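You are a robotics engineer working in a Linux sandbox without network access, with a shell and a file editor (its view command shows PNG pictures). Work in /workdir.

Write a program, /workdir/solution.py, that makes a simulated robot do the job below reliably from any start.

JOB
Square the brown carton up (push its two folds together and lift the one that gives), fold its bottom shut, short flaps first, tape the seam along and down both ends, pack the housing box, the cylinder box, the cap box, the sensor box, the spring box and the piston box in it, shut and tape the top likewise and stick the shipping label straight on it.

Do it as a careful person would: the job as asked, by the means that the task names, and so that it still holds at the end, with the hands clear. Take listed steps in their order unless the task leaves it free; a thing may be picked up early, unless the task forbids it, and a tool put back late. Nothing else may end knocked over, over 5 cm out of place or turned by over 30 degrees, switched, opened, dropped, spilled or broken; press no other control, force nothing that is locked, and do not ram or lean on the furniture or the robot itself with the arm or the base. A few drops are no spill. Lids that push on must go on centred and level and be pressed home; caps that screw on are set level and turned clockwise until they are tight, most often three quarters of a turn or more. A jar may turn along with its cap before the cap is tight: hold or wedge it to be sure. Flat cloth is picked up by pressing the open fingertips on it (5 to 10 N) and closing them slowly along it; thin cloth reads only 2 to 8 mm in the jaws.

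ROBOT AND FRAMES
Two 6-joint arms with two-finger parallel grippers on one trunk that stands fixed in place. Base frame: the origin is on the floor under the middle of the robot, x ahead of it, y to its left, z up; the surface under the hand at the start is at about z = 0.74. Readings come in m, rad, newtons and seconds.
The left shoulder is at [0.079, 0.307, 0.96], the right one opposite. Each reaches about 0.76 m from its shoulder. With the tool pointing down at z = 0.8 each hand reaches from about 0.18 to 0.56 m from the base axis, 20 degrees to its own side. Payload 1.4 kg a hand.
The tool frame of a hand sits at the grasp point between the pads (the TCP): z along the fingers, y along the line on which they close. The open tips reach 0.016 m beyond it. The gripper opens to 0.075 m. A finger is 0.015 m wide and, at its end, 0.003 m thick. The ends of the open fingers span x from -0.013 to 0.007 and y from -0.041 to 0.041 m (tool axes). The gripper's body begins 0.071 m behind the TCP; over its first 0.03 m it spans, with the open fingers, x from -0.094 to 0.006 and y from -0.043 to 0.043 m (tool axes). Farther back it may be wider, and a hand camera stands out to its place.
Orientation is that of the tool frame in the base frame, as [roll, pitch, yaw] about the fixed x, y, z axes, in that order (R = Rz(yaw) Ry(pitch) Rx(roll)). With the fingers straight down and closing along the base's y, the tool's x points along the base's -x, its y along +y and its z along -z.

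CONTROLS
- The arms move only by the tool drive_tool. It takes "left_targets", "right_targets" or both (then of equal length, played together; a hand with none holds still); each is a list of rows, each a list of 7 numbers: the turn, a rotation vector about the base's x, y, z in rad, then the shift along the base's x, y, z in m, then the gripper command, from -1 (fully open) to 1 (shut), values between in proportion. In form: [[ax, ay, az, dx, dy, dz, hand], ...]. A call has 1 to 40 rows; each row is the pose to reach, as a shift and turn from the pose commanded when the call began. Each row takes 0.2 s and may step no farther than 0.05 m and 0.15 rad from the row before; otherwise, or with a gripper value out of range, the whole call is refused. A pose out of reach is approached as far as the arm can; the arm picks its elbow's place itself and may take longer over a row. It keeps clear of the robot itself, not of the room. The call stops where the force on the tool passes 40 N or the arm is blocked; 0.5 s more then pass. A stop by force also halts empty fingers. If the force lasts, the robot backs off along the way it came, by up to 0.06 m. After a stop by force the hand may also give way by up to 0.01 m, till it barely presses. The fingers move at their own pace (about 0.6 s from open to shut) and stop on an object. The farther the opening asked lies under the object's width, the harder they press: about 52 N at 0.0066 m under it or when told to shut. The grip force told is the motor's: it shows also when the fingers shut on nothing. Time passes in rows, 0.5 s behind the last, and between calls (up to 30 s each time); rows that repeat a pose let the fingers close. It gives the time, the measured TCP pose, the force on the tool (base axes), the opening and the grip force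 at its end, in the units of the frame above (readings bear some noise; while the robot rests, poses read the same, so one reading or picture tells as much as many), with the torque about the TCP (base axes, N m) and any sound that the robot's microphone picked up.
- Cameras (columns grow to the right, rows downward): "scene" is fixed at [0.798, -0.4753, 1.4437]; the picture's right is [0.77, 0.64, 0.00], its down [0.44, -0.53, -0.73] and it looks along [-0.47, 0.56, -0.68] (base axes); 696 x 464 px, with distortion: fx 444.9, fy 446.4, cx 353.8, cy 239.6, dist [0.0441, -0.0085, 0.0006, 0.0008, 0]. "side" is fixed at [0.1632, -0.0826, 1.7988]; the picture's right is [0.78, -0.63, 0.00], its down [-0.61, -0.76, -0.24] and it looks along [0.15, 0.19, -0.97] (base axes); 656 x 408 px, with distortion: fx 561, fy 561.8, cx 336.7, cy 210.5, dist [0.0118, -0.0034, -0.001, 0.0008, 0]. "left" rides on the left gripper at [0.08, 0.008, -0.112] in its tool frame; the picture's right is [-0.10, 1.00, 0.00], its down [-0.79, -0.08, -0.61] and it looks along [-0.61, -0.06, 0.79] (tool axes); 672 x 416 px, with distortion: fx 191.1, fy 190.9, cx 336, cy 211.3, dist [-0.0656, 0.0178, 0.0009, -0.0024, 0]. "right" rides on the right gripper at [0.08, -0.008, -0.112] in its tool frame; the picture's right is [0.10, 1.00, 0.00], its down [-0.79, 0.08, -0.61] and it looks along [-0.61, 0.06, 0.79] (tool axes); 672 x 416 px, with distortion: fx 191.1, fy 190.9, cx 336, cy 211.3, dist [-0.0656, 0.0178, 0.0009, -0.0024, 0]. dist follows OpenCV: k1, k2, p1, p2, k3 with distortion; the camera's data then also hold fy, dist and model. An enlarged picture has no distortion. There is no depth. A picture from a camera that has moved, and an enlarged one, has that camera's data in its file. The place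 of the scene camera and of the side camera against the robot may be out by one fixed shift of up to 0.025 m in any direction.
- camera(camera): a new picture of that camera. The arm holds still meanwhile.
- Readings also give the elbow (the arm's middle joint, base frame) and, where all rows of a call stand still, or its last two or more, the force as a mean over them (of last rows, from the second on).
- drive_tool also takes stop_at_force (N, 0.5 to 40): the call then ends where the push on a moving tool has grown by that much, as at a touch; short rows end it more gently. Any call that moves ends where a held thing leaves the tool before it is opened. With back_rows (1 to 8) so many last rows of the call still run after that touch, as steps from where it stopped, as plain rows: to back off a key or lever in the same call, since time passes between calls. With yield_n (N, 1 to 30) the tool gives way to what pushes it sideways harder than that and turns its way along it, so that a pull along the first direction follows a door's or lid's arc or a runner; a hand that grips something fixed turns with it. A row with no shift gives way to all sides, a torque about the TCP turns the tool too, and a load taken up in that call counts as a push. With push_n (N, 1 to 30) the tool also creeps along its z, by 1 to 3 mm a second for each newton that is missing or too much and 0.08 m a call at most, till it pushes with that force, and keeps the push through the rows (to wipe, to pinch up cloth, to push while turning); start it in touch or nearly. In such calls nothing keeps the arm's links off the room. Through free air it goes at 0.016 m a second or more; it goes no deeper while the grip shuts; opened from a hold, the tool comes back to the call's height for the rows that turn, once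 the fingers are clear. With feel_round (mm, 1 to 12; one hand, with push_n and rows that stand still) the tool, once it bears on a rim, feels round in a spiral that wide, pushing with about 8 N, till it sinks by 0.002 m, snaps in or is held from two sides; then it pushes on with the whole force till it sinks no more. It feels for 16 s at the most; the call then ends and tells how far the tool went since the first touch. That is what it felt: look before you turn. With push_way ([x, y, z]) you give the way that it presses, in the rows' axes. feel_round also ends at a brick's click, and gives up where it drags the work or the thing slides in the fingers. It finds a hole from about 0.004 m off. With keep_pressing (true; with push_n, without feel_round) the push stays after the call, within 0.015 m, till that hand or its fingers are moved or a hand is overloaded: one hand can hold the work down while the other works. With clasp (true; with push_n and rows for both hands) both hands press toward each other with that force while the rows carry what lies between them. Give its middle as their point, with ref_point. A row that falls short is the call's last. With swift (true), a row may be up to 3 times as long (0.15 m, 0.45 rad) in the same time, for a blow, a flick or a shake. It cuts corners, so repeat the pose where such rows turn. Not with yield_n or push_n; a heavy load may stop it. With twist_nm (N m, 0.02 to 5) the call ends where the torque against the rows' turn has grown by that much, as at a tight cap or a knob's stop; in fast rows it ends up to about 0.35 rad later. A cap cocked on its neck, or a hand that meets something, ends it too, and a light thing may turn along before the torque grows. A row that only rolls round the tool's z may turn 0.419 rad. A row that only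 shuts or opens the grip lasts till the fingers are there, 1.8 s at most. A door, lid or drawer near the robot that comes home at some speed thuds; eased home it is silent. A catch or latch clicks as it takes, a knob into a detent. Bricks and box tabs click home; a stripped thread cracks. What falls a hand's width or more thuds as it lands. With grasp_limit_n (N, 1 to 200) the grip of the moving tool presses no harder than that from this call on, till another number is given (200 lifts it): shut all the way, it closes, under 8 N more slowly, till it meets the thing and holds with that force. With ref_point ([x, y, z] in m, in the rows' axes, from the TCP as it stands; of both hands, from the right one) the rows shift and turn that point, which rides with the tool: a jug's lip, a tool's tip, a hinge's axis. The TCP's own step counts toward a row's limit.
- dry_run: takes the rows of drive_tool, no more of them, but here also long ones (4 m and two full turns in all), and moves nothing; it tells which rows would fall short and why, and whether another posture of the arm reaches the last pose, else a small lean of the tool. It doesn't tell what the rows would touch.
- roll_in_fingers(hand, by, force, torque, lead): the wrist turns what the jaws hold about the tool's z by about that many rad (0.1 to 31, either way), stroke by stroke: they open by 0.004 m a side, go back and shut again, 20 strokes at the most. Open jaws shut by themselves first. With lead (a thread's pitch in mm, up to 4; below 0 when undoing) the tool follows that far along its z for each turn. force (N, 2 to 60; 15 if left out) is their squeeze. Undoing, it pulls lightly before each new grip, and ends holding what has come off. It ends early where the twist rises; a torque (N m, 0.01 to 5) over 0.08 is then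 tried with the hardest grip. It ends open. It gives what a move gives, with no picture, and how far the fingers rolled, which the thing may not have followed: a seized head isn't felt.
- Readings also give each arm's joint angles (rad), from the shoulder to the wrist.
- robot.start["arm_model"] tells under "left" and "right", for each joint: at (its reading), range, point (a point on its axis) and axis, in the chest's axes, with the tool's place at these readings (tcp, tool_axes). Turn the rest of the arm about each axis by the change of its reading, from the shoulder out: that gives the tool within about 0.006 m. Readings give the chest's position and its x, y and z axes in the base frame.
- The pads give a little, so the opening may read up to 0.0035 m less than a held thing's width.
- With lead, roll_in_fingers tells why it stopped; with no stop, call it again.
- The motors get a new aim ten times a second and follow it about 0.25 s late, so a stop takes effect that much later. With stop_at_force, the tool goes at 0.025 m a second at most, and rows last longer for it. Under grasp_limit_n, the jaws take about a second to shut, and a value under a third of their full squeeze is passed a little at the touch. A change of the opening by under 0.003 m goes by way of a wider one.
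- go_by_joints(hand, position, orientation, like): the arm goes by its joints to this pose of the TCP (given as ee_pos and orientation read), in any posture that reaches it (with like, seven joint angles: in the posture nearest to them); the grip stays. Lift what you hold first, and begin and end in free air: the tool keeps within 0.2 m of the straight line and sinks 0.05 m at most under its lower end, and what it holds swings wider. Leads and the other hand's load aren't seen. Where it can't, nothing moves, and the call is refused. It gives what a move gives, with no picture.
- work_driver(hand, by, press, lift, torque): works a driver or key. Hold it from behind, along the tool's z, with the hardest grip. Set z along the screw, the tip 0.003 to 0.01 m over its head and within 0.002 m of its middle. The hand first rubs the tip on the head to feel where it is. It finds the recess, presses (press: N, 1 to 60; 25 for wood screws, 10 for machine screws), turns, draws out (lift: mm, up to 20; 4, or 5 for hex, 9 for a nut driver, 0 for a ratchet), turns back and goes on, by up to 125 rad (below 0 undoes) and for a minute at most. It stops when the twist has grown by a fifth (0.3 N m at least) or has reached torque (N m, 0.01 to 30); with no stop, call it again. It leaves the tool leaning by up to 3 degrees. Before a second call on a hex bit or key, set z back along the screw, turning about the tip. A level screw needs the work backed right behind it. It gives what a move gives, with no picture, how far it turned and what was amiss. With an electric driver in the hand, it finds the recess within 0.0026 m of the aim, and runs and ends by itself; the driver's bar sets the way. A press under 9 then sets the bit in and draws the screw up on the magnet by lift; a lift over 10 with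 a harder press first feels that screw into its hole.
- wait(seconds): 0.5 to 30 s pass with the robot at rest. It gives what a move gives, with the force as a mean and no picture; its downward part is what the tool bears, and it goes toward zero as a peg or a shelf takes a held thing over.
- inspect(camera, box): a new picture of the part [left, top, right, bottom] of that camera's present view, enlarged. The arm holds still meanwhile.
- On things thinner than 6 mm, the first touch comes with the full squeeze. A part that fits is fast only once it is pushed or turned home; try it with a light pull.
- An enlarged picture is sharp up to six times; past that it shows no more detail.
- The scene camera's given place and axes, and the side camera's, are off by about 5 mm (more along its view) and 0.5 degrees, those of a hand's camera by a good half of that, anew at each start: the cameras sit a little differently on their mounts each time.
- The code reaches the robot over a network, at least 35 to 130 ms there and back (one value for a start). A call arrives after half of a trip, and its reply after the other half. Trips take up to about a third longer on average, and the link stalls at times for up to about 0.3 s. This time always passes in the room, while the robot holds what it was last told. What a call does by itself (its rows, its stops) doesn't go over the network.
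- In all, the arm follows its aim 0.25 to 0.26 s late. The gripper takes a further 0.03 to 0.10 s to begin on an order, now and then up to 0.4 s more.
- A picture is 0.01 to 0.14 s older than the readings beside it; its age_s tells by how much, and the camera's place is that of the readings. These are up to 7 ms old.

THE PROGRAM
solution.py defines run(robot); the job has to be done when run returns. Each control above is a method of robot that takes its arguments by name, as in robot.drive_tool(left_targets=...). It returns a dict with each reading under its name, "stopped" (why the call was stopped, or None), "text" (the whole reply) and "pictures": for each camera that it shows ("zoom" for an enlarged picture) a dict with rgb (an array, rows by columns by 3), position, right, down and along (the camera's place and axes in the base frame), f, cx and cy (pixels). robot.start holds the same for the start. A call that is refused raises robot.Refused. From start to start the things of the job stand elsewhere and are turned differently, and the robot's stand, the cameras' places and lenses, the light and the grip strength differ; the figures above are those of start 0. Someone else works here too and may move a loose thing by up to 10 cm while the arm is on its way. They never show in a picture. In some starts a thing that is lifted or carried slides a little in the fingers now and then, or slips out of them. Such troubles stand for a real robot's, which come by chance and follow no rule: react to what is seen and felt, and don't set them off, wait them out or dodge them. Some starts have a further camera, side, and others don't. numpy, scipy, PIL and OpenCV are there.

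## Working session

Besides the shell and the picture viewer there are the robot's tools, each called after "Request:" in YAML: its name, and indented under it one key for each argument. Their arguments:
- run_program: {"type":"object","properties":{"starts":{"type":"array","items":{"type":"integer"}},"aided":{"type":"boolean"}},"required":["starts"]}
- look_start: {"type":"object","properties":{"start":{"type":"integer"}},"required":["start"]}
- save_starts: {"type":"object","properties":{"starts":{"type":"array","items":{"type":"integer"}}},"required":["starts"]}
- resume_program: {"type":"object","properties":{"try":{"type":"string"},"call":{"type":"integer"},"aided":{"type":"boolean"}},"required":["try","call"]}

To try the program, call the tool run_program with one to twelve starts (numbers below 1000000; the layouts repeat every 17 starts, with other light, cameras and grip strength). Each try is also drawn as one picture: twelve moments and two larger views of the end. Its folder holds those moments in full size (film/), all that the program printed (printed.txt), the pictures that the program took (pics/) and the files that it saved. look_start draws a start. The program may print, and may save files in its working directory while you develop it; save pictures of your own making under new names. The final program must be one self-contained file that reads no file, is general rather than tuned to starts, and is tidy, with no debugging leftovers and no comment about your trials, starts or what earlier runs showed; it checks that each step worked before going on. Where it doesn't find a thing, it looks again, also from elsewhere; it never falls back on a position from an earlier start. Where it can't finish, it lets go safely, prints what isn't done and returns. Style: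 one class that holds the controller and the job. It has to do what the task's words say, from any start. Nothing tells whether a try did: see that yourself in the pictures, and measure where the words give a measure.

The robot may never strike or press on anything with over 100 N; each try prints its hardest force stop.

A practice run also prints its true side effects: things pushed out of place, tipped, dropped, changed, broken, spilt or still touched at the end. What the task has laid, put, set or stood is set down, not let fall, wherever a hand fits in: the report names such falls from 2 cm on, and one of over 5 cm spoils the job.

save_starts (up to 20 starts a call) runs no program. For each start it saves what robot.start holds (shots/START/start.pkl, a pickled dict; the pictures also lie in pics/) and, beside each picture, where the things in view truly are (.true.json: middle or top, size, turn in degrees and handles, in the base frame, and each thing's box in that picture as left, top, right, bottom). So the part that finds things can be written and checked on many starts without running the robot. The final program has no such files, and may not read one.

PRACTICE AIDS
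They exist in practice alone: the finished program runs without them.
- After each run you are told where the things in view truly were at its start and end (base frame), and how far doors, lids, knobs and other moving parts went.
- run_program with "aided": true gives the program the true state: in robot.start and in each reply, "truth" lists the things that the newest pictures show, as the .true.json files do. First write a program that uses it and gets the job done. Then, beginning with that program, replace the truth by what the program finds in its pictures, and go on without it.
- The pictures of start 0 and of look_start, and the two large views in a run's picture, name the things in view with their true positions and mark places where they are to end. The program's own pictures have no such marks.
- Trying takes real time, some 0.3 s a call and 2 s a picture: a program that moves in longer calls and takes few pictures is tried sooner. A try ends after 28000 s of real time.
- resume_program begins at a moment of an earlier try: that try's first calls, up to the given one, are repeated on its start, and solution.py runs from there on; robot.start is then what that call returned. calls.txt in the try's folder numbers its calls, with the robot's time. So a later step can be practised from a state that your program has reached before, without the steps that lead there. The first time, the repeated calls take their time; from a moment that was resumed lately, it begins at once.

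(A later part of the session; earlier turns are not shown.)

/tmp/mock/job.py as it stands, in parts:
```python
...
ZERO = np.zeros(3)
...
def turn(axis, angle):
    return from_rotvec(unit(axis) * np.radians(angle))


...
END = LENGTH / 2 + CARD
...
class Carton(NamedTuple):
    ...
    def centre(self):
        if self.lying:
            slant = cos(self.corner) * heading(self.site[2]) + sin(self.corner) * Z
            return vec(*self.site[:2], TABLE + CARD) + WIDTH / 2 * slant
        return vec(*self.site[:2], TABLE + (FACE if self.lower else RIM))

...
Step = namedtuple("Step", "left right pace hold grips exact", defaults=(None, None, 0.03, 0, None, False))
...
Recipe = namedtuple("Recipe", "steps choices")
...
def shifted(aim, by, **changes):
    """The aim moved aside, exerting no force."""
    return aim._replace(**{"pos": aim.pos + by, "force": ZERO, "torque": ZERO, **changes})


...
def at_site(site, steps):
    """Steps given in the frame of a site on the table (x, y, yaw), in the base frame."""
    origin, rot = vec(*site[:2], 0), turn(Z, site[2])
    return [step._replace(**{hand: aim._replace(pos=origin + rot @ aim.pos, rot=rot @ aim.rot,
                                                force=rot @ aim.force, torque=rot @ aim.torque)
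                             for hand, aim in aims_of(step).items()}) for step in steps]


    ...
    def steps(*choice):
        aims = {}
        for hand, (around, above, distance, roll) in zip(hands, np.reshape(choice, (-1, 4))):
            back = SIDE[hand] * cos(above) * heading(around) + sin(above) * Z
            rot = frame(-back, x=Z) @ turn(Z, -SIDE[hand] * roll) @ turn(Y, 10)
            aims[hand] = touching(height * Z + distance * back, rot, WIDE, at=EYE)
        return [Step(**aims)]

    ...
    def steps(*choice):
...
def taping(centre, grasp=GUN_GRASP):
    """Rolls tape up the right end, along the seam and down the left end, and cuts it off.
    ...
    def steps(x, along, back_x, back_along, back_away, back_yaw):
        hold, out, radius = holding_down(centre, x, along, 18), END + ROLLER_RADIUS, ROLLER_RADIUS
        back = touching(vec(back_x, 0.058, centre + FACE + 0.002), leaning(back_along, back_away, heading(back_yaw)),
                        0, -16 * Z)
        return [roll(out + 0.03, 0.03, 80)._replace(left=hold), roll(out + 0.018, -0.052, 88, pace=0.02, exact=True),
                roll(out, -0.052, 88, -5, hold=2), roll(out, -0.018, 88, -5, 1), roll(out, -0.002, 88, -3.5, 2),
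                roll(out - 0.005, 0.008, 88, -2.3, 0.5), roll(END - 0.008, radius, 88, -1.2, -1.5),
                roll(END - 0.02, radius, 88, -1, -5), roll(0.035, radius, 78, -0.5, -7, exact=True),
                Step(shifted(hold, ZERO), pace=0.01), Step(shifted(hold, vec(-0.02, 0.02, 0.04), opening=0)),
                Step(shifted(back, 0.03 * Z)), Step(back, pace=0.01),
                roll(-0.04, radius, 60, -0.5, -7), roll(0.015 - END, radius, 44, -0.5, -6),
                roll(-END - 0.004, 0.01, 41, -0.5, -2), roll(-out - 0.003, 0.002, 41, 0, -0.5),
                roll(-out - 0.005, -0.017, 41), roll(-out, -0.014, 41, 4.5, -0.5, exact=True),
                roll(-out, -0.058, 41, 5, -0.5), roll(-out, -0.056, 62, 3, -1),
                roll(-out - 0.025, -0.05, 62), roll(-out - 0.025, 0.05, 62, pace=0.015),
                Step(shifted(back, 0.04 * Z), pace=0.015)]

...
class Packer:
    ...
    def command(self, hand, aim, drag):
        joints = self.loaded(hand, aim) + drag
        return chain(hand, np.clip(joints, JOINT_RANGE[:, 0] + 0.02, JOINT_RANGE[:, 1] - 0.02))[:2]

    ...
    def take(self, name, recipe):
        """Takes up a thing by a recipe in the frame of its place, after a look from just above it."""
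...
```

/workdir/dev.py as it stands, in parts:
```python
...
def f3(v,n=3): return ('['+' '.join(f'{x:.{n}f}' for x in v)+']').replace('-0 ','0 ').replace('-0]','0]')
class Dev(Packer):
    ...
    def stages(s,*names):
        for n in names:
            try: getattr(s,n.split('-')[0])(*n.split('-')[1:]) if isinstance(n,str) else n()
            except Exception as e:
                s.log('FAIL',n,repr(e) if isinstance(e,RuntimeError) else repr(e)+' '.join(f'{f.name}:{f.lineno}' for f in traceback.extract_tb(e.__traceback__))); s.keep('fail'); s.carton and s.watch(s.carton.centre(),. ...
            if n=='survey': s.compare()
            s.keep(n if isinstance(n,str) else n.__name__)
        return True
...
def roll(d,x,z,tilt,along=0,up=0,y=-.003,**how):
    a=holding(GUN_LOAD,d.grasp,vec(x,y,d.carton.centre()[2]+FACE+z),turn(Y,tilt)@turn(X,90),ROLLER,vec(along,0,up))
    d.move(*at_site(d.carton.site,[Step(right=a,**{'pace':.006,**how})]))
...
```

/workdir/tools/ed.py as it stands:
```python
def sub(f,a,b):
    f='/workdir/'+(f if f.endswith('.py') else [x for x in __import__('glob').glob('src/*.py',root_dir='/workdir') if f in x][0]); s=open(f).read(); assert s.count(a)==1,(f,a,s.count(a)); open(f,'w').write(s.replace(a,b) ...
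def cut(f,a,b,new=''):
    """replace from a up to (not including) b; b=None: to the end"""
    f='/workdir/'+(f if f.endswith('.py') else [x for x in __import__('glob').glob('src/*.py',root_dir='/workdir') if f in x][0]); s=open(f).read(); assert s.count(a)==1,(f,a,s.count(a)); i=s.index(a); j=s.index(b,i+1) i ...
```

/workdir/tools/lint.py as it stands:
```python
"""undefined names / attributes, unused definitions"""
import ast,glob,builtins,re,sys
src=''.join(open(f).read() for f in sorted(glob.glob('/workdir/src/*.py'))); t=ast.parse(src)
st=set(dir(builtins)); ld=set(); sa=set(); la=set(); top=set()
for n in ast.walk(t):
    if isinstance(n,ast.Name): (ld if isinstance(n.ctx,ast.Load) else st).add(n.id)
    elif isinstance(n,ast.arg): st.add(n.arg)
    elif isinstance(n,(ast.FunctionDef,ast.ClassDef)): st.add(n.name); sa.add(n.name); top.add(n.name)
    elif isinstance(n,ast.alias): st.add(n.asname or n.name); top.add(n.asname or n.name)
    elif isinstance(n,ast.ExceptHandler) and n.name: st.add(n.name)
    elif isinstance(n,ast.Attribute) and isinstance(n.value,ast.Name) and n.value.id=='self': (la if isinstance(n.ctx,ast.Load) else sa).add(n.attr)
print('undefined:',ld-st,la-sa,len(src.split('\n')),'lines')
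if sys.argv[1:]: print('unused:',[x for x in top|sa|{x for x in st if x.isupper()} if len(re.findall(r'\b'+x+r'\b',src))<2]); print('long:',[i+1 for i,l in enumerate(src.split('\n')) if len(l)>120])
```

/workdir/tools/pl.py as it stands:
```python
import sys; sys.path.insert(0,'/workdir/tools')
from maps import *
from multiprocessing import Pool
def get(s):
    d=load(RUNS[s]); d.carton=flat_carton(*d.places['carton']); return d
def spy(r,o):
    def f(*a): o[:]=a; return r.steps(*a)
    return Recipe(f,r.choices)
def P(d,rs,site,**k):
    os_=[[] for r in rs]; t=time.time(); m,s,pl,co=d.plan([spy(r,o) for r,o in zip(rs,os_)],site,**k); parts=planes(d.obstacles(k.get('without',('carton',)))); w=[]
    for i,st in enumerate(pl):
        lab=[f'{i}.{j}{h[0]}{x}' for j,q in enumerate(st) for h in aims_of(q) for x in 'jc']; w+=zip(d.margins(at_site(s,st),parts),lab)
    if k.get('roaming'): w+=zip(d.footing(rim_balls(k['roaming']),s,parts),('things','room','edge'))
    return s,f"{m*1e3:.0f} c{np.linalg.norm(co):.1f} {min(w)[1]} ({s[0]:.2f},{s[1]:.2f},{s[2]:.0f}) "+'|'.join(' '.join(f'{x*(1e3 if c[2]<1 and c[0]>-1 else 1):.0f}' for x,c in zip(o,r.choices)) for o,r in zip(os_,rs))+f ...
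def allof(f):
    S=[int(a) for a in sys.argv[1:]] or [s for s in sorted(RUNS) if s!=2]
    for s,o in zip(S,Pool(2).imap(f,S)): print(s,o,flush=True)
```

```bash
cd /workdir; cat src/a_geom.py | head -100; cat src/c_vision.py
```

```text
"""Erects a flat carton, tapes its bottom, packs six boxes, tapes the top and labels it.

Lengths are in metres, forces in newtons and angles in degrees, except for joint angles and
rotation vectors, which are in radians. A pose is a pair (position, rotation matrix).
"""
import re
from collections import namedtuple
from functools import lru_cache, partial
from itertools import islice
from typing import NamedTuple

import cv2
import numpy as np
from scipy import optimize
from scipy.spatial.distance import cdist
from scipy.spatial.transform import Rotation

X, Y, Z = np.eye(3)
ZERO = np.zeros(3)
HANDS = ("left", "right")
TABLE = 0.74


# ---------------------------------------------------------------- geometry

def vec(*values):
    return np.array(values, float)


def unit(v):
    return np.asarray(v, float) / (np.linalg.norm(v) + 1e-12)


def at_most(v, length):
    return unit(v) * min(np.linalg.norm(v), length)


def sin(angle):
    return np.sin(np.radians(angle))


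def cos(angle):
    return np.cos(np.radians(angle))


def heading(angle):
    """The level unit vector with this azimuth."""
    return vec(cos(angle), sin(angle), 0)


def azimuth(v):
    return np.degrees(np.arctan2(v[1], v[0]))


def wrap(angle, period=360):
    return (angle + period / 2) % period - period / 2


def cross(a, b):
    return vec(a[1] * b[2] - a[2] * b[1], a[2] * b[0] - a[0] * b[2], a[0] * b[1] - a[1] * b[0])


def from_rotvec(v):
    angle = np.linalg.norm(v)
    if angle < 1e-12:
        return np.eye(3)
    x, y, z = np.asarray(v) / angle
    skew = np.array([[0, -z, y], [z, 0, -x], [-y, x, 0]])
    return np.eye(3) + np.sin(angle) * skew + (1 - np.cos(angle)) * skew @ skew


def to_rotvec(rot):
    return Rotation.from_matrix(rot).as_rotvec()


def turn(axis, angle):
    return from_rotvec(unit(axis) * np.radians(angle))


def frame(z, x=None, y=None):
    """The rotation with this z axis whose x (or y) axis is nearest to the one given."""
    z = unit(z)
    x = unit(x - z * (x @ z)) if x is not None else unit(cross(y, z))
    return np.column_stack([x, cross(z, x), z])


def least_squares(residuals, x, steps, rounds=3, tolerance=None):
    """Gauss-Newton. Residuals beyond `tolerance` (one value, or one each) count less and less."""
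    x = np.array(x, float)
    for _ in range(rounds):
        now = residuals(x)
        slopes = np.column_stack([residuals(x + step) - now for step in np.diag(steps)])
        shift = np.zeros(len(x))
        for _ in range(1 if tolerance is None else 4):
            left = now + slopes @ shift
            weight = np.ones(len(now)) if tolerance is None else 1 / (1 + (left / tolerance) ** 2)
            shift = np.linalg.lstsq(slopes * np.sqrt(weight)[:, None], -now * np.sqrt(weight), rcond=None)[0]
        x += shift * steps
    return x


# ---------------------------------------------------------------- models of the things

Prism = namedtuple("Prism", "normals offsets starts ends faces")
Part = namedtuple("Part", "shape pos rot colour")


def prism(corners, low, high):
    """A convex solid: a polygon, given anticlockwise, drawn out along z."""
    corners = np.asarray(corners, float)
    count = len(corners)
    index = np.arange(count)
    sides = np.roll(corners, -1, 0) - corners
    normals = np.column_stack([sides[:, 1], -sides[:, 0], 0 * index]) / np.linalg.norm(sides, axis=1)[:, None]
    foot, top = (np.column_stack([corners, np.full(count, z)]) for z in (low, high))
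    return Prism(np.vstack([normals, -Z, Z]), np.r_[(normals * foot).sum(1), -low, high],
                 np.vstack([foot, top, foot]), np.vstack([np.roll(foot, -1, 0), np.roll(top, -1, 0), top]),
                 np.column_stack([np.tile(index, 3), np.r_[0 * index + count, 0 * index + count + 1, np.roll(index, 1)]]))


def block(x0, x1, y0, y1, z0, z1):
    return prism([(x0, y0), (x1, y0), (x1, y1), (x0, y1)], z0, z1)


def disc(x, y, radius, low, high):
    return prism([(x + radius * cos(a), y + radius * sin(a)) for a in range(0, 360, 15)], low, high)


LENGTH, WIDTH, FLAP, CARD = 0.22, 0.15, 0.075, 0.0035
SHORT_HINGE, LONG_HINGE = 0.042, 0.0455
END = LENGTH / 2 + CARD
FLANK = WIDTH / 2 + CARD
RIM = LONG_HINGE + FLAP
FACE = LONG_HINGE + CARD / 2
WALLS = [block(-half, half, 0, CARD, -hinge, hinge)
         for half, hinge in ((WIDTH / 2, SHORT_HINGE), (LENGTH / 2, LONG_HINGE))]
FLAPS = [block(-half + 0.003, half - 0.003, -CARD / 2, CARD / 2, 0, FLAP) for half in (WIDTH / 2, LENGTH / 2)]


def carton_parts(centre, axes, corner=90, upper=(0, 0, 0, 0), lower=(0, 0, 0, 0)):
    """Walls and flaps. The axes are length u, width v and tube w; sides go +u, +v, -u, -v."""
    u, v, w = axes.T
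    slant = cos(corner) * u + sin(corner) * v
    parts = []
    for index in range(4):
        sign, long = (1, 1, -1, -1)[index], index % 2
        middle = centre + sign * (WIDTH / 2 * slant if long else LENGTH / 2 * u)
        out = sign * (v if long else cross(slant, w))
        parts.append(Part(WALLS[long], middle, frame(w, y=out), "card"))
        for up, fold in ((w, upper[index]), (-w, lower[index])):
            hinge = middle + CARD / 2 * out + (LONG_HINGE if long else SHORT_HINGE) * up
            rot = frame(cos(fold) * up - sin(fold) * out, x=cross(out, up))
            parts.append(Part(FLAPS[long], hinge, rot, "card"))
    return parts


class Carton(NamedTuple):
    """How the carton is: `upper` are the folds of the flaps that face up, or the robot while it lies."""
    site: np.ndarray
    corner: float = 2
    upper: tuple = (0, 0, 0, 0)
    lower: float = 0
    lying: bool = True

    def centre(self):
        if self.lying:
            slant = cos(self.corner) * heading(self.site[2]) + sin(self.corner) * Z
            return vec(*self.site[:2], TABLE + CARD) + WIDTH / 2 * slant
        return vec(*self.site[:2], TABLE + (FACE if self.lower else RIM))

    def parts(self):
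        axes = turn(Z, self.site[2]) @ turn(X, 90 * self.lying)
        return carton_parts(self.centre(), axes, self.corner, self.upper, [self.lower] * 4)


def flat_carton(x, y, yaw):
    """The flat carton with its middle at x, y. A carton's site is the middle of what it rests on."""
    return Carton(vec(x, y, yaw) - WIDTH / 2 * heading(yaw))


@lru_cache(64)
def flat_parts(x, y, yaw):
    return flat_carton(x, y, yaw).parts()


BOARD_TOP = TABLE + 0.008
BOXES = {"housing": ("red", vec(0.088, 0.046, 0.030)), "cylinder": ("green", vec(0.088, 0.046, 0.034)),
         "cap": ("blue", vec(0.088, 0.046, 0.036)), "sensor": ("white", vec(0.080, 0.036, 0.026)),
         "spring": ("yellow", vec(0.056, 0.042, 0.028)), "piston": ("black", vec(0.052, 0.046, 0.030))}
BOX_SHAPES = {name: block(-size[0] / 2, size[0] / 2, -size[1] / 2, size[1] / 2, 0, size[2])
              for name, (_, size) in BOXES.items()}
BOARD = block(-0.135, 0.135, -0.12, 0.12, 0, BOARD_TOP - TABLE)


@lru_cache(64)
def box_parts(name, x, y, yaw, foot=BOARD_TOP):
    return [Part(BOX_SHAPES[name], vec(x, y, foot), turn(Z, yaw), BOXES[name][0])]


def board_parts(x, y, yaw):
    return [Part(BOARD, vec(x, y, TABLE), turn(Z, yaw), "card")]


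# The gun's frame: x from the handle to the roller, -y toward the work, z up while it lies on its side.
GUN_HEIGHT = 0.029
ROLLER, ROLLER_RADIUS = vec(0.142, -0.049, 0), 0.011
GUN = [(block(-0.15, -0.025, -0.0275, -0.0075, -0.015, 0.015), "red"),
       (disc(0.035, 0.0095, 0.053, -0.024, 0.024), "card"), (disc(0.035, 0.0095, 0.037, 0.0, 0.0245), "red"),
       (block(0.09, 0.15, -0.06, -0.02, -0.029, 0.027), "")]


def gun_parts(pos, rot):
    return [Part(shape, pos, rot, colour) for shape, colour in GUN]


def lying_gun(x, y, yaw):
    return gun_parts(vec(x, y, TABLE + GUN_HEIGHT), turn(Z, yaw))


# The label's frame: x along its length, away from the end that sticks out of the feeder.
LABEL_LENGTH, LABEL_WIDTH, FEEDER_HEIGHT = 0.114, 0.076, 0.075
LABEL = block(-LABEL_LENGTH / 2, LABEL_LENGTH / 2, -LABEL_WIDTH / 2, LABEL_WIDTH / 2, -0.0002, 0.0002)
FEEDER = block(-0.034, 0.084, -0.06, 0.06, -FEEDER_HEIGHT, -0.001)


def feeder_parts(x, y, yaw):
    pose = vec(x, y, TABLE + FEEDER_HEIGHT), turn(Z, yaw)
    return [Part(LABEL, *pose, "paper"), Part(FEEDER, *pose, "")]


# A thing's model by x, y and yaw; the colour, width and height of the patch that it shows; how many
# such patches are worth a closer look; and the yaws to try.
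Thing = namedtuple("Thing", "model colour width height patches yaws")
THINGS = {"carton": Thing(flat_parts, "card", 0.24, 0.01, 1, range(-180, 0, 6)),
          "board": Thing(board_parts, "card", 0.22, 0.008, 3, range(-180, 0, 6)),
          **{name: Thing(partial(box_parts, name), colour, 0.05, 0.025, 4, range(-180, 0, 12))
             for name, (colour, _) in sorted(BOXES.items(), key=lambda item: item[1][0] == "white")},
          "gun": Thing(lying_gun, "red", 0.09, 0.053, 2, range(-180, 180, 6)),
          "label": Thing(feeder_parts, "paper", 0.08, FEEDER_HEIGHT, 4, range(-110, 70, 10))}


# ---------------------------------------------------------------- seeing

# Hue, its tolerance and the least and greatest saturation, in the plane of log(R/G) and log(B/G).
HUES = {"card": (-56, 16, 0.17, 9), "tape": (-58, 13, 0.52, 9), "red": (-3, 22, 0.33, 9),
        "green": (-143, 28, 0.33, 9), "blue": (116, 28, 0.28, 9), "yellow": (-84, 13, 0.38, 9),
        "table": (-162, 35, 0.11, 0.4)}
TABLE_TONE = vec(-0.21, -0.07, 0)

Edges = namedtuple("Edges", "part local pixel normal inner scale")


def ramp(value, edge, width):
    return np.clip(0.5 + (value - edge) / width, 0, 1)


def likeness(view, colour):
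    """For each pixel, how much it looks like the named colour, from 0 to 1."""
    if colour not in view["maps"]:
        red, blue, light = cv2.split(view["tone"])
        saturation = np.hypot(red, blue)
        if colour == "white":
            like = ramp(-saturation, -0.16, 0.08) * ramp(light, -0.7, 0.2)
        elif colour == "paper":
            like = ramp(-saturation, -0.13, 0.1) * ramp(light, 0.25, 0.25)
        elif colour == "black":
            like = ramp(-saturation, -0.26, 0.1) * ramp(-light, 0.65, 0.3)
        else:
            hue, spread, least, most = HUES[colour]
            off = np.abs(wrap(np.degrees(np.arctan2(blue, red)) - hue))
            like = ramp(-off, -spread, 10) * ramp(saturation, least, 0.12) * ramp(-saturation, -most, 0.12)
        view["maps"][colour] = like.astype(np.float32)
    return view["maps"][colour]


def project(view, points, pose=None):
    """Pixels of points in the base frame; those far outside the field get negative ones."""
    pos, rot = pose or view["pose"]
    local = (np.atleast_2d(points) - pos) @ rot
    depth = np.maximum(local[..., 2], 1e-6)
    x, y = np.clip(local[..., 0] / depth, -9, 9), np.clip(local[..., 1] / depth, -9, 9)
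    k1, k2, p1, p2, k3 = view["dist"]
    r = x * x + y * y
    gain = 1 + r * (k1 + r * (k2 + r * k3))
    bent = np.stack([x * gain + 2 * p1 * x * y + p2 * (r + 2 * x * x),
                     y * gain + p1 * (r + 2 * y * y) + 2 * p2 * x * y], -1)
    return np.where(r[..., None] < 6, bent * view["focal"] + view["middle"], -999)


def rays(view, pixels):
    """Unit directions of pixels in the base frame."""
    (fx, fy), (cx, cy) = view["focal"], view["middle"]
    flat = cv2.undistortPointsIter(np.asarray(pixels, float).reshape(-1, 1, 2),
                                   np.array([[fx, 0, cx], [0, fy, cy], [0, 0, 1]]), view["dist"],
                                   None, None, (3, 20, 1e-7))[:, 0]
    ways = np.column_stack([flat, np.ones(len(flat))]) @ view["pose"][1].T
    return ways / np.linalg.norm(ways, axis=1)[:, None]


def sample(image, pixels):
    """The image's values at an array of pixels; zero outside it."""
    flat = pixels.reshape(-1, 2).astype(np.float32)
    grid = np.resize(flat, (len(flat) // 1024 + 1, 1024, 2))
    values = cv2.remap(image, grid[..., 0], grid[..., 1], cv2.INTER_LINEAR)
    return values.reshape(-1, *image.shape[2:])[:len(flat)].reshape(pixels.shape[:-1] + image.shape[2:])


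def first_hits(origin, ways, parts):
    """Distance to, index of and face normal of the first part that each ray meets."""
    nearest, which, normal = np.full(len(ways), np.inf), np.full(len(ways), -1), np.zeros((len(ways), 3))
    for index, part in enumerate(parts):
        normals = part.shape.normals @ part.rot.T
        slope = ways @ normals.T + 1e-12
        reach = (part.shape.offsets - normals @ (origin - part.pos)) / slope
        entries = np.where(slope < 0, reach, -np.inf)
        enter = entries.max(1)
        hit = (enter < np.where(slope > 0, reach, np.inf).min(1)) & (enter > 0) & (enter < nearest)
        nearest[hit], which[hit], normal[hit] = enter[hit], index, normals[entries.argmax(1)[hit]]
    return nearest, which, normal


def outline(view, parts, screens=(), spacing=0.008):
    """Points on the edges of the parts that should show in the view; `screens` only hide them."""
    eye = view["pose"][0]
    owner, local, along, outward = [], [], [], []
    for index, part in enumerate(parts):
        shape = part.shape
        facing = shape.normals @ (part.rot.T @ (eye - part.pos)) > shape.offsets
        for edge in np.flatnonzero(facing[shape.faces[:, 0]] != facing[shape.faces[:, 1]]):
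            run = shape.ends[edge] - shape.starts[edge]
            count = int(np.linalg.norm(run) / spacing + 0.5)
            if count and part.colour:
                local.append(shape.starts[edge] + np.outer((np.arange(count) + 0.5) / count, run))
                owner += [index] * count
                along += [part.rot @ unit(run)] * count
                outward += [part.rot @ shape.normals[shape.faces[edge]].sum(0)] * count
    owner, local = np.array(owner, int), np.vstack(local + [np.zeros((0, 3))])
    along, outward = np.reshape(along, (-1, 3)), np.reshape(outward, (-1, 3))
    points = on_parts(parts, owner, local)
    distance = np.linalg.norm(points - eye, axis=1)
    ways = (points - eye) / distance[:, None]
    aside = np.cross(ways, along)
    aside *= (np.sign((aside * outward).sum(1)) / (np.linalg.norm(aside, axis=1) + 1e-9))[:, None]
    solids = list(parts) + list(screens)
    nudge = aside / distance[:, None]
    before, _, own_face = first_hits(eye, ways - 0.004 * nudge, solids)
    beyond, behind, next_face = first_hits(eye, ways + 0.004 * nudge, solids)
    colours = np.array([part.colour for part in solids] + [""])
    inner = colours[behind] == colours[owner]
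    pixel = project(view, points)
    tangent = project(view, points + 0.001 * along) - pixel
    normal = tangent[:, ::-1] * (1, -1) / (np.linalg.norm(tangent, axis=1)[:, None] + 1e-9)
    scale = (normal * (project(view, points + 0.001 * aside) - pixel)).sum(1) / 0.001
    normal *= np.sign(scale)[:, None]
    keep = (np.minimum(before, beyond) > distance - 0.015) & (np.abs(scale) > 50)
    keep &= first_hits(eye, ways, solids)[0] > distance - 0.002
    keep &= ~inner | ((own_face * next_face).sum(1) < 0.7)
    if view["free"] is not None:
        keep &= sample(view["free"], pixel) > 0.9
    return Edges(*(field[keep] for field in (owner, local, pixel, normal, inner, np.abs(scale))))


def on_parts(parts, owner, local):
    """Points given in their parts' frames, in the base frame."""
    rots, origins = np.array([part.rot for part in parts]), np.array([part.pos for part in parts])
    return np.einsum("nij,nj->ni", rots[owner], local) + origins[owner]


def match(view, parts, edges, reach):
    """Seeks each edge point across its edge, as far as `reach`: the pixels found and their quality."""
    if not len(edges.part):
        return edges.pixel, np.zeros(0)
    span = np.clip(reach * edges.scale, 3, 60)
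    steps = np.arange(-int(span.max()) - 5, int(span.max()) + 6)
    tangent = edges.normal[:, ::-1] * (1, -1)
    lines = (edges.pixel[:, None, None] + steps[:, None, None] * edges.normal[:, None, None]
             + vec(-1.5, 0, 1.5)[:, None] * tangent[:, None, None])
    like = np.zeros(lines.shape[:2])
    colours = np.array([part.colour for part in parts])[edges.part]
    for colour in set(colours):
        like[colours == colour] = sample(likeness(view, colour), lines[colours == colour]).mean(2)
    shade = sample(view["rgb"], lines).mean(2)
    slope = np.linalg.norm(np.gradient(shade, axis=1), axis=2)
    inside = np.maximum(np.roll(like, 1, 1), (np.roll(like, 2, 1) + np.roll(like, 3, 1)) / 2)
    outside = (np.roll(like, -2, 1) + np.roll(like, -3, 1) + np.roll(like, -4, 1)) / 3
    fits = np.where(edges.inner[:, None], 0.6 * inside * outside, np.clip(inside - outside, 0, 1))
    quality = fits * slope / (slope + np.where(edges.inner, 6, 2)[:, None])
    quality *= (slope >= np.roll(slope, 1, 1)) & (slope >= np.roll(slope, -1, 1)) & (np.abs(steps) <= span[:, None])
    free = sample(view["free"], lines[:, :, 1])
    quality *= (np.roll(free, 4, 1) > 0.9) & (np.roll(free, -4, 1) > 0.9)
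    best = (quality * np.exp(-(steps / span[:, None]) ** 2)).argmax(1)
    rows = np.arange(len(best))
    low, top, high = (slope[rows, (best + k) % len(steps)] for k in (-1, 0, 1))
    offset = steps[best] + np.clip(0.5 * (high - low) / (2 * top - low - high + 1e-6), -0.5, 0.5)
    return edges.pixel + offset[:, None] * edges.normal, quality[rows, best]


def sightings(view, parts, reach, screens=(), spacing=0.008):
    """The edge points that were found, at the pixels where they were, and how many were sought."""
    edges = outline(view, parts, screens, spacing)
    pixel, quality = match(view, parts, edges, reach)
    return Edges(*(field[quality > 0.25] for field in edges._replace(pixel=pixel))), np.sum(~edges.inner)


def misses(view, parts, edges, pose=None):
    """How far, in metres at the thing, the model's edges lie from where they were seen."""
    pixel = project(view, on_parts(parts, edges.part, edges.local), pose)
    return np.clip(((pixel - edges.pixel) * edges.normal).sum(1) / edges.scale, -0.1, 0.1)



def fit(views, model, guess, spread, reaches=(0.02, 0.012, 0.007, 0.004), screens=(), pose_of=None):
    """Fits the numbers of a model, and by `pose_of` those of the camera, to the edges in the views.

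    `spread` gives the guess's standard deviations, or its covariance. Returns the numbers, their
    covariance and the share of the outline that was found where the model puts it.
    """
    guess, spread = np.array(guess, float), np.array(spread, float)
    covariance = np.diag(spread ** 2) if spread.ndim == 1 else spread
    whiten = np.linalg.inv(np.linalg.cholesky(covariance))
    steps = 0.01 * np.sqrt(np.diag(covariance))

    def gaps(x):
        parts = model(x)
        return np.concatenate([misses(view, parts, edges, pose_of and pose_of(x))
                               for view, (edges, _) in zip(views, seen)])

    def residuals(x):
        return np.r_[gaps(x) / noise, whiten @ (x - guess)]

    x = guess
    for reach in reaches:
        for view in views if pose_of else ():
            view["pose"] = pose_of(x)
        seen = [sightings(view, model(x), reach, screens) for view in views]
        inner = np.concatenate([edges.inner for edges, _ in seen])
        blur = np.concatenate([1 / edges.scale for edges, _ in seen])
        noise = np.hypot(reach / 3, blur) * np.where(inner, 2, 1)
        x = least_squares(residuals, x, steps, 1, np.r_[np.full(len(noise), 0.7), np.full(len(x), np.inf)])
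    now = residuals(x)
    good = np.abs(gaps(x)) < np.hypot(0.002, blur)
    slopes = np.column_stack([residuals(x + step) - now for step in np.diag(steps)]) / steps
    slopes = slopes[np.r_[good, np.ones(len(x), bool)]]
    return x, np.linalg.inv(slopes.T @ slopes), np.sum(good & ~inner) / (sum(n for _, n in seen) + 4)


def search(views, model, middle, radius, yaws, screens=(), step=0.006):
    """Tries a model at all places within `radius` of the middle: rows of score, x, y and yaw, best first."""
    shifts = np.mgrid[-radius:radius + 1e-6:step, -radius:radius + 1e-6:step, 0:1].reshape(3, -1).T
    found = []
    for yaw in yaws:
        parts, score = model(*middle, yaw), np.zeros(len(shifts))
        for view in views:
            edges = outline({**view, "free": None}, parts, screens, 0.012)
            colours = np.array([part.colour for part in parts])[edges.part]
            for colour in set(colours):
                use = (colours == colour) & ~edges.inner
                pixels = project(view, on_parts(parts, edges.part[use], edges.local[use]) + shifts[:, None])
                across = edges.normal[use] * np.maximum(0.55 * step * edges.scale[use], 1.5)[:, None]
                like = likeness(view, colour)
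                score += ((sample(like, pixels - across) - sample(like, pixels + across))
                          * sample(view["free"], pixels)).sum(1) / np.sum(~edges.inner)
        found.append((score.max(), *(middle + shifts[score.argmax(), :2]), yaw))
    peaks = [row for k, row in enumerate(found) if row[0] >= max(found[k - 1][0], found[(k + 1) % len(found)][0])]
    return np.array(sorted(peaks, reverse=True))


CELL = 0.01
FLOOR = np.stack(np.meshgrid(np.arange(-0.3, 1.0, CELL), np.arange(-0.9, 0.9, CELL), indexing="ij"), -1)


def from_above(view, image, height):
    """The image laid on the grid FLOOR at this height."""
    return sample(image, project(view, np.dstack([FLOOR, np.full(FLOOR.shape[:2], height)])))


def on_floor(grid, points):
    return sample(grid, ((points[..., :2] - FLOOR[0, 0]) / CELL)[..., ::-1])


def mosaic(views, colour, height):
    """For each cell of FLOOR, how much it looks like the colour at this height above the table."""
    like = sum(from_above(view, likeness(view, colour) * view["free"], TABLE + height) for view in views)
    return like / (sum(from_above(view, view["free"], TABLE + height) for view in views) + 0.3)


def patches(cover, width, region, count):
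    """The middles of the clearest patches of about this width within a region of FLOOR."""
    blur = width / CELL / 3
    cover = (cv2.GaussianBlur(cover, (0, 0), blur) - 0.9 * cv2.GaussianBlur(cover, (0, 0), 2 * blur)) * region
    middles = []
    while len(middles) < count and cover.max() > 0.03:
        middles.append(FLOOR[np.unravel_index(cover.argmax(), cover.shape)])
        cover[np.linalg.norm(FLOOR - middles[-1], axis=2) < width] = 0
    return middles


def best_views(views, point, radius, count):
    """The views that show most of a disc round the point, largest and from highest up."""
    def worth(view):
        ring = project(view, [point + radius * heading(angle) for angle in range(0, 360, 30)])
        sight = view["pose"][0] - point
        return sample(view["free"], ring).mean() ** 4 * view["focal"][0] * sight[2] ** 2 / np.linalg.norm(sight) ** 3

    return sorted(views, key=worth, reverse=True)[:count]


def footprint(parts, margin=0.0):
    """The cells of FLOOR under the parts."""
    cells = np.zeros(FLOOR.shape[:2], np.uint8)
    for part in parts:
        corners = ((part.shape.starts @ part.rot.T + part.pos)[:, :2] - FLOOR[0, 0]) / CELL
        cv2.fillConvexPoly(cells, cv2.convexHull(np.round(corners[:, ::-1]).astype(np.int32)), 1)
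    size = 2 * round(margin / CELL) + 1
    return cv2.dilate(cells, np.ones((size, size), np.uint8)) > 0


def depth_within(cells):
    """For each cell of FLOOR, how deep it lies within a region; below zero outside it."""
    return CELL * (cv2.distanceTransform(cells, cv2.DIST_L2, 5) - cv2.distanceTransform(1 - cells, cv2.DIST_L2, 5))


def colour_cast(view, tone):
    """A camera's colour cast and brightness, told by the green top of the table."""
    near = (np.abs(FLOOR[..., 0] - 0.45) < 0.25) & (np.abs(FLOOR[..., 1]) < 0.5)
    tones = from_above(view, tone, TABLE)[near & (from_above(view, np.ones_like(tone[..., 0]), TABLE) > 0.99)]
    green = -tones[:, 0] - tones[:, 1]
    rough = np.median(tones[(green > np.percentile(green, 75)) & (green < np.percentile(green, 97))], 0)
    table = np.median(tones[np.linalg.norm(tones[:, :2] - rough[:2], axis=1) < 0.06], 0)
    return (table - TABLE_TONE).astype(np.float32)
```

```bash
cd /workdir; cat solution.py; ls runs | tail -5; cat runs/069*/log.txt; cat tools/ed.py; cat /tmp/t2.py; cat tools/views.py
```

```text
import sys; sys.path.insert(0,'/workdir')
from dev import *
def run(robot):
    d=Dev(robot,'/workdir/runs/062_start22/state_tuck_top.pkl')
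    d.chunk=25
    def take_label(): p=d.take('label',Recipe(partial(taking_label,-1),[])); d.places['label']=p
    d.stages('shut_top','take_gun','tape','put_gun_back','check_tape',take_label)
065_start22
066_start22
067_start22
068_start0
069_start22
   plan shuttin taping. towing. m1 [451 -155 -52] 44s
   fit3 0.78 [355 18 -80] c93 [64 -3 66 2]
#336 perform L op2.6 
#337 perform LF[-6 5 -2] op2.6 carton[502 -110 787 -53 90]
#338 perform L 
   fit4 0.64 [448 -158 -53] c93 [65 -1 65 0] err[2 1 0 0]
   fit4W 0.64 [448 -158 -53] c93 [65 -1 65 0] err[2 1 0 0]
   plan shuttin m3  3s
   fit4 0.86 [445 -157 -53] c93 [70 -1 66 1] err[-1 1 0 0]
#351 perform L op2.6 R 
#352 perform L op2.6 Re[-1 -1 -10]F[5 -1 0] ltf=99 ktf=-4 ftf=39
#353 perform L op2.6 RF[-5 2 -2] ltf=88 ktf=-1 rtf=83
#354 perform Le[-4 3 -9]F[2 -1 6] R carton[499 -107 787 -52 90] ktf=4 ltf=93 ftf=66 rtf=87
#355 perform Le[-10 19 -11]F[-2 3 14] R housing[497 -178 762 125 0] cylinder[451 -216 764 130 0] cap[393 -144 765 124 2] piston[463 -134 791 -51 7] ltf=90 ftf=90 rtf=90
#356 perform Le[-22 11 -7]F[-3 0 17] Re[8 1 -4]F[1 0 7] ktf=90
#357 perform Le[-12 14 -10]F[0 -1 18] Re[8 1 -4]F[3 0 10] 
#358 perform Le[-12 14 -10]F[-1 1 18] R 
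   fit4 0.62 [444 -156 -51] c93 [80 91 95 88] err[0 1 0 0]
   fit4W 0.62 [444 -156 -51] c93 [80 91 95 88] err[0 1 0 0]
=== shut_top call 363 t=1062 real=177
#369 take R op21.8 gun[433 -467 770 -80 2]
#370 take RF[0 0 -6] op21.8 gun[435 -468 839 -80 2]
=== take_gun call 370 t=1083 real=206
#371 tape R op21.8 gun[550 -291 1006 -65 88]
   grasp [-3.5 0.3 2.4] [-0.6 1.6 0.2] 0.83
#375 tape R op21.8 Le[-12 15 -10]F[-1 1 17] gun[555 -297 925 -69 90]
#376 tape RF[-4 2 -5] op21.8 gun[558 -300 926 -66 90]
#377 tape R op21.8 gun[557 -300 924 -72 89]
#378 tape Re[3 6 9] op21.8 Le[-12 15 -10]F[0 0 17] gun[548 -285 979 -40 90] !! heard: rip, snap, rip
#379 tape Re[-4 4 0] op21.8 Le[-12 15 -11]F[0 0 17] gun[512 -246 991 -51 90] !! heard: rip, rip
#380 tape R op21.8 Le[-12 15 -11]F[0 0 17] gun[474 -200 995 -53 89] !! heard: rip, rip
#381 tape R op21.8 LF[-12 5 0] 
#382 tape R op21.8 Le[-3 4 -12]F[-1 1 12] 
#383 tape R op21.8 Le[-5 2 4] gun[402 -113 995 -52 90] !! heard: rip, rip, rip | stopped in row 25 (left hand): the arm was blocked; the commanded pose is now the measured one
FAIL tape RuntimeError('stopped in row 25 (left hand): the arm was blocked; the commanded pose is now the measured one')
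=== fail call 383 t=1126 real=288
def sub(f,a,b):
    f='/workdir/'+(f if f.endswith('.py') else [x for x in __import__('glob').glob('src/*.py',root_dir='/workdir') if f in x][0]); s=open(f).read(); assert s.count(a)==1,(f,a,s.count(a)); open(f,'w').write(s.replace(a,b))
def cut(f,a,b,new=''):
    """replace from a up to (not including) b; b=None: to the end"""
    f='/workdir/'+(f if f.endswith('.py') else [x for x in __import__('glob').glob('src/*.py',root_dir='/workdir') if f in x][0]); s=open(f).read(); assert s.count(a)==1,(f,a,s.count(a)); i=s.index(a); j=s.index(b,i+1) if b else len(s); open(f,'w').write(s[:i]+new+s[j:]); return s[i:j]
import sys; sys.path.insert(0,'/workdir/tools')
from pl import *
from fake import dry
d=dry(sys.argv[1],sys.argv[2]); d.gun_grasp=lambda:GUN_GRASP; d.keep=lambda t:0; d.stages(*sys.argv[3:])
print(' | '.join(l.strip()[:400] for l in open('log.txt') if not l.startswith(('#','==='))))
"""rebuild the views of a run: V(run,tag,calls) with the state kept under tag"""
import sys; sys.path.insert(0,'/workdir')
import os; os.makedirs('/tmp/mock',exist_ok=True); os.chdir('/tmp/mock')
from dev import *
def V(run,tag,calls):
    run='/workdir/runs/'+run; d=Dev(None,f'{run}/state_{tag}.pkl'); o=[]
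    for n,c,a,r in records(run):
        if 'left_ee_pos' in r and n<=max(calls): d.readings=r
        if n in calls and c in('camera','inspect'): o.append(d.develop(a['camera'],r['pictures']['zoom' if c=='inspect' else a['camera']])); d.note(c,a,r)
    return d,o
def show(views,parts,p,r,size=400,cols=4):
    I=[crop(v,parts,p,r,size) for v in views]; I+=[0*I[0]]*(-len(I)%min(cols,len(I)))
    cv2.imwrite('/workdir/v/a.png',np.vstack([np.hstack(I[i:i+cols]) for i in range(0,len(I),cols)]))
```

```bash
cd /workdir; cat > /tmp/t3.py <<'E'
import sys; sys.path.insert(0,'/workdir/tools')
from views import *
for run,tag in (('069_start22','fail'),('060_start22','tape')):
    import os
    if not os.path.exists(f'/workdir/runs/{run}/state_{tag}.pkl'): run='059_start22'
    d=Dev(None,f'/workdir/runs/{run}/state_{tag}.pkl')
    c=d.carton; R=taping(c.centre()[2],d.grasp); steps=at_site(c.site,R.steps(*[x[1] for x in R.choices]))
    C=turn(Z,-c.site[2]); top=c.centre()+FACE*Z
    print(run,f3(c.site))
    for s in steps:
        if s.right:
            a=s.right; p,Rr=d.command('right',a,0)
            print(' aim',f3(C@(a.pos+a.rot@a.at-top)*1e3,0),'F',f3(C@a.force,1),'cmd',f3(C@(p+Rr@a.at-top)*1e3,0))
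E
python /tmp/t3.py; grep -n "JOINT_DRAG\|JOINT_GIVE\|JOINT_STIFF" src/b_arm.py
```

```text
069_start22 [0.444 -0.156 -50.557]
 aim [154 -2 30] F [0.0 0.0 0.0] cmd [182 23 62]
 aim [143 -2 -52] F [0.0 0.0 0.0] cmd [167 21 -26]
 aim [125 -2 -52] F [-5.0 0.0 0.0] cmd [51 0 -40]
 aim [125 -2 -18] F [-5.0 0.0 1.0] cmd [54 6 0]
 aim [125 -2 -2] F [-3.5 0.0 2.0] cmd [86 18 25]
 aim [120 -2 8] F [-2.3 0.0 0.5] cmd [100 15 29]
 aim [106 -2 11] F [-1.2 -0.0 -1.5] cmd [102 9 23]
 aim [93 -2 11] F [-1.0 0.0 -5.0] cmd [84 -10 2]
 aim [35 -2 11] F [-0.5 0.0 -7.0] cmd [23 -29 -13]
 aim [-40 -2 11] F [-0.5 0.0 -7.0] cmd [-47 -22 -12]
 aim [-99 -2 11] F [-0.5 0.0 -6.0] cmd [-109 3 0]
 aim [-118 -2 10] F [-0.5 0.0 -2.0] cmd [-115 8 22]
 aim [-128 -2 2] F [0.0 0.0 -0.5] cmd [-113 5 25]
 aim [-130 -2 -17] F [0.0 0.0 0.0] cmd [-114 4 9]
 aim [-124 -2 -14] F [4.5 0.0 -0.5] cmd [-63 -28 29]
 aim [-124 -2 -58] F [5.0 -0.0 -0.5] cmd [-58 -32 -13]
 aim [-124 -2 -56] F [3.0 -0.0 -1.0] cmd [-75 -6 -33]
 aim [-149 -2 -50] F [0.0 0.0 0.0] cmd [-138 17 -26]
 aim [-149 -2 50] F [0.0 0.0 0.0] cmd [-136 16 75]
059_start22 [0.396 -0.088 -41.183]
 aim [155 -2 30] F [0.0 0.0 0.0] cmd [180 21 61]
 aim [142 -2 -52] F [0.0 0.0 0.0] cmd [165 20 -26]
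 aim [125 -2 -52] F [-5.0 0.0 0.0] cmd [52 0 -37]
 aim [125 -2 -18] F [-5.0 0.0 1.0] cmd [54 5 3]
 aim [125 -2 -2] F [-3.5 -0.0 2.0] cmd [84 16 26]
 aim [119 -2 8] F [-2.3 -0.0 0.5] cmd [99 14 30]
 aim [106 -2 11] F [-1.2 0.0 -1.5] cmd [102 9 23]
 aim [93 -2 11] F [-1.0 0.0 -5.0] cmd [86 -9 3]
 aim [35 -2 11] F [-0.5 0.0 -7.0] cmd [26 -26 -12]
 aim [-40 -2 11] F [-0.5 0.0 -7.0] cmd [-46 -18 -10]
 aim [-99 -2 11] F [-0.5 0.0 -6.0] cmd [-110 5 0]
 aim [-118 -2 10] F [-0.5 0.0 -2.0] cmd [-112 7 22]
 aim [-128 -2 2] F [0.0 0.0 -0.5] cmd [-109 2 26]
 aim [-130 -2 -17] F [0.0 0.0 0.0] cmd [-109 2 10]
 aim [-125 -2 -14] F [4.5 0.0 -0.5] cmd [-58 -26 34]
 aim [-125 -2 -58] F [5.0 -0.0 -0.5] cmd [-54 -30 -8]
 aim [-125 -2 -56] F [3.0 0.0 -1.0] cmd [-72 -8 -32]
 aim [-150 -2 -50] F [0.0 0.0 0.0] cmd [-135 14 -26]
 aim [-150 -2 50] F [0.0 0.0 0.0] cmd [-133 12 74]
9:JOINT_STIFFNESS = vec(80, 80, 80, 10, 10, 10)
10:JOINT_GIVE = 0.24
11:JOINT_DRAG = vec(2.3, 6.3, 5.3, 3.5, 3.9, 4.0) / 1000
```

```bash
cd /workdir
python - <<'E'
import sys; sys.path.insert(0,'/workdir/tools')
from ed import *
sub('b_arm','JOINT_GIVE = 0.24','JOINT_GIVE = 0.21')
cut('e_moves','                roll(out, -0.052, 88, -5, hold=2)','                Step(shifted(hold, ZERO)','''                roll(out, -0.052, 88, -4.5, hold=2), roll(out, -0.017, 88, -4, 0.5, exact=True),
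                roll(out, -0.008, 88, -1.2, 0.5), roll(out - 0.003, 0.008, 88, -1, 0.5),
                roll(END - 0.005, radius, 88, -0.5, -1), roll(END - 0.012, radius, 88, -0.5, -5),
                roll(0.035, radius, 78, -0.5, -7, exact=True),
''')
sub('e_moves','0, -16 * Z)','0, -13 * Z)')
E
cat > solution.py <<'E'
import sys; sys.path.insert(0,'/workdir')
from dev import *
def run(robot):
    d=Dev(robot,'/workdir/runs/069_start22/state_take_gun.pkl')
    d.chunk=7; d.after=d.roller
    def take_label(): p=d.take('label',Recipe(partial(taking_label,-1),[])); d.places['label']=p
    if d.stages('tape'):
        d.chunk=40; d.after=None
        d.stages('put_gun_back','check_tape',take_label)
E
python tools/lint.py x | tail -5
```

```text
undefined: {'f3', 'unroll'} {'lower', 'corner', 'site', 'n', 'lying', 'upper', 'log'} 1801 lines
unused: ['check_tape', 'put_gun_back', 'shut_top', 'taking_label', 'shut_bottom', 'take_gun', 'Packer', '__init__', 'turn_over', 'to_packing', 'square_up', 'stand_up', 'pack', 'tuck_top', 'tuck_bottom']
long: [223, 1399, 1438, 1563, 1772]
```

Request:
resume_program:
  try: "069_start22"
  call: 370
  aided: true

```text
start 22: the program ran to its end; ended at 1209 s after 56 calls; force stops 0; side effects: none; picture: runs/070_start22/film.png
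truly, at the start (base frame, m): housing box middle [0.559, 0.381, 0.763], turned -103.0 degrees; brown carton inside top [0.429, 0.017, 0.818], turned -93.0 degrees; cylinder box middle [0.526, 0.255, 0.765], turned -108.0 degrees; cap box middle [0.482, 0.401, 0.766], turned -106.0 degrees; sensor box middle [0.449, 0.275, 0.761], turned -102.0 degrees; spring box middle [0.411, 0.42, 0.762], turned -101.0 degrees; piston box middle [0.378, 0.294, 0.763], turned -107.0 degrees; shipping label middle [0.593, -0.413, 0.815], turned -107.0 degrees; brown carton back bottom flap middle [0.376, -0.13, 0.751], turned to 0.0 degrees (shut 90.0, open 0.0); brown carton front bottom flap middle [0.385, 0.019, 0.742], turned to 0.0 degrees (shut 90.0, open 0.0); brown carton left bottom flap middle [0.391, 0.054, 0.748], turned to 0.0 degrees (shut 90.0, open 0.0); brown carton back wall middle [0.459, -0.135, 0.751], turned to 178.0 degrees (shut 90.0, open 0.0); brown carton left wall middle [0.47, 0.049, 0.748], turned to 2.0 degrees (shut 90.0, open 0.0); order board middle [0.46, 0.337, 0.744], turned -105.0 degrees; brown carton back top flap middle [0.543, -0.14, 0.751], turned to 0.0 degrees (shut 90.0, open 0.0); brown carton front top flap middle [0.552, 0.009, 0.742], turned to 0.0 degrees (shut 90.0, open 0.0)
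truly, at the end (base frame, m): brown carton middle [0.499, -0.107, 0.787], turned -51.0 degrees; housing box middle [0.497, -0.179, 0.762], turned 125.0 degrees; brown carton inside top [0.439, -0.155, 0.748], turned -51.0 degrees; cylinder box middle [0.452, -0.216, 0.764], turned 130.0 degrees; spring box middle [0.421, -0.175, 0.796], turned 129.0 degrees; piston box middle [0.463, -0.134, 0.79], turned -52.0 degrees; shipping label middle [0.593, -0.413, 0.815], turned -107.0 degrees; brown carton right top flap middle [0.486, -0.216, 0.829], turned to 89.9 degrees (shut 90.0, open 0.0); brown carton back top flap middle [0.413, -0.184, 0.833], turned to 90.1 degrees (shut 90.0, open 0.0); brown carton back wall middle [0.383, -0.208, 0.787], turned to 92.5 degrees (shut 90.0, open 0.0); brown carton right wall middle [0.511, -0.244, 0.787], turned to 87.5 degrees (shut 90.0, open 0.0); brown carton left top flap middle [0.396, -0.099, 0.829], turned to 89.9 degrees (shut 90.0, open 0.0); red tape gun middle [0.432, -0.462, 0.769], turned -79.0 degrees; brown carton left wall middle [0.37, -0.071, 0.787], turned to 87.5 degrees (shut 90.0, open 0.0); brown carton right bottom flap middle [0.486, -0.216, 0.745], turned to 89.7 degrees (shut 90.0, open 0.0); brown carton front top flap middle [0.469, -0.131, 0.833], turned to 90.2 degrees (shut 90.0, open 0.0)
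truly, parts that move: brown carton back bottom flap turns from 90 (shut) to 0 (open) degrees: 0 at the start, 0 to 90 on the way, 90 at the end; brown carton front bottom flap turns from 90 (shut) to 0 (open) degrees: 0 at the start, 0 to 90.2 on the way, 90 at the end; brown carton left bottom flap turns from 90 (shut) to 0 (open) degrees: 0 at the start, 0 to 89.9 on the way, 89.7 at the end; brown carton back wall turns from 90 (shut) to 0 (open) degrees: 178 at the start, 92.5 to 178 on the way, 92.5 at the end; brown carton left wall turns from 90 (shut) to 0 (open) degrees: 2 at the start, 2 to 87.5 on the way, 87.5 at the end; brown carton back top flap turns from 90 (shut) to 0 (open) degrees: 0 at the start, -4.1 to 90.3 on the way, 90.1 at the end; brown carton front top flap turns from 90 (shut) to 0 (open) degrees: 0 at the start, -1.3 to 90.3 on the way, 90.2 at the end; brown carton left top flap turns from 90 (shut) to 0 (open) degrees: 66.6 at the start, 66.6 to 99.2 on the way, 89.9 at the end
```

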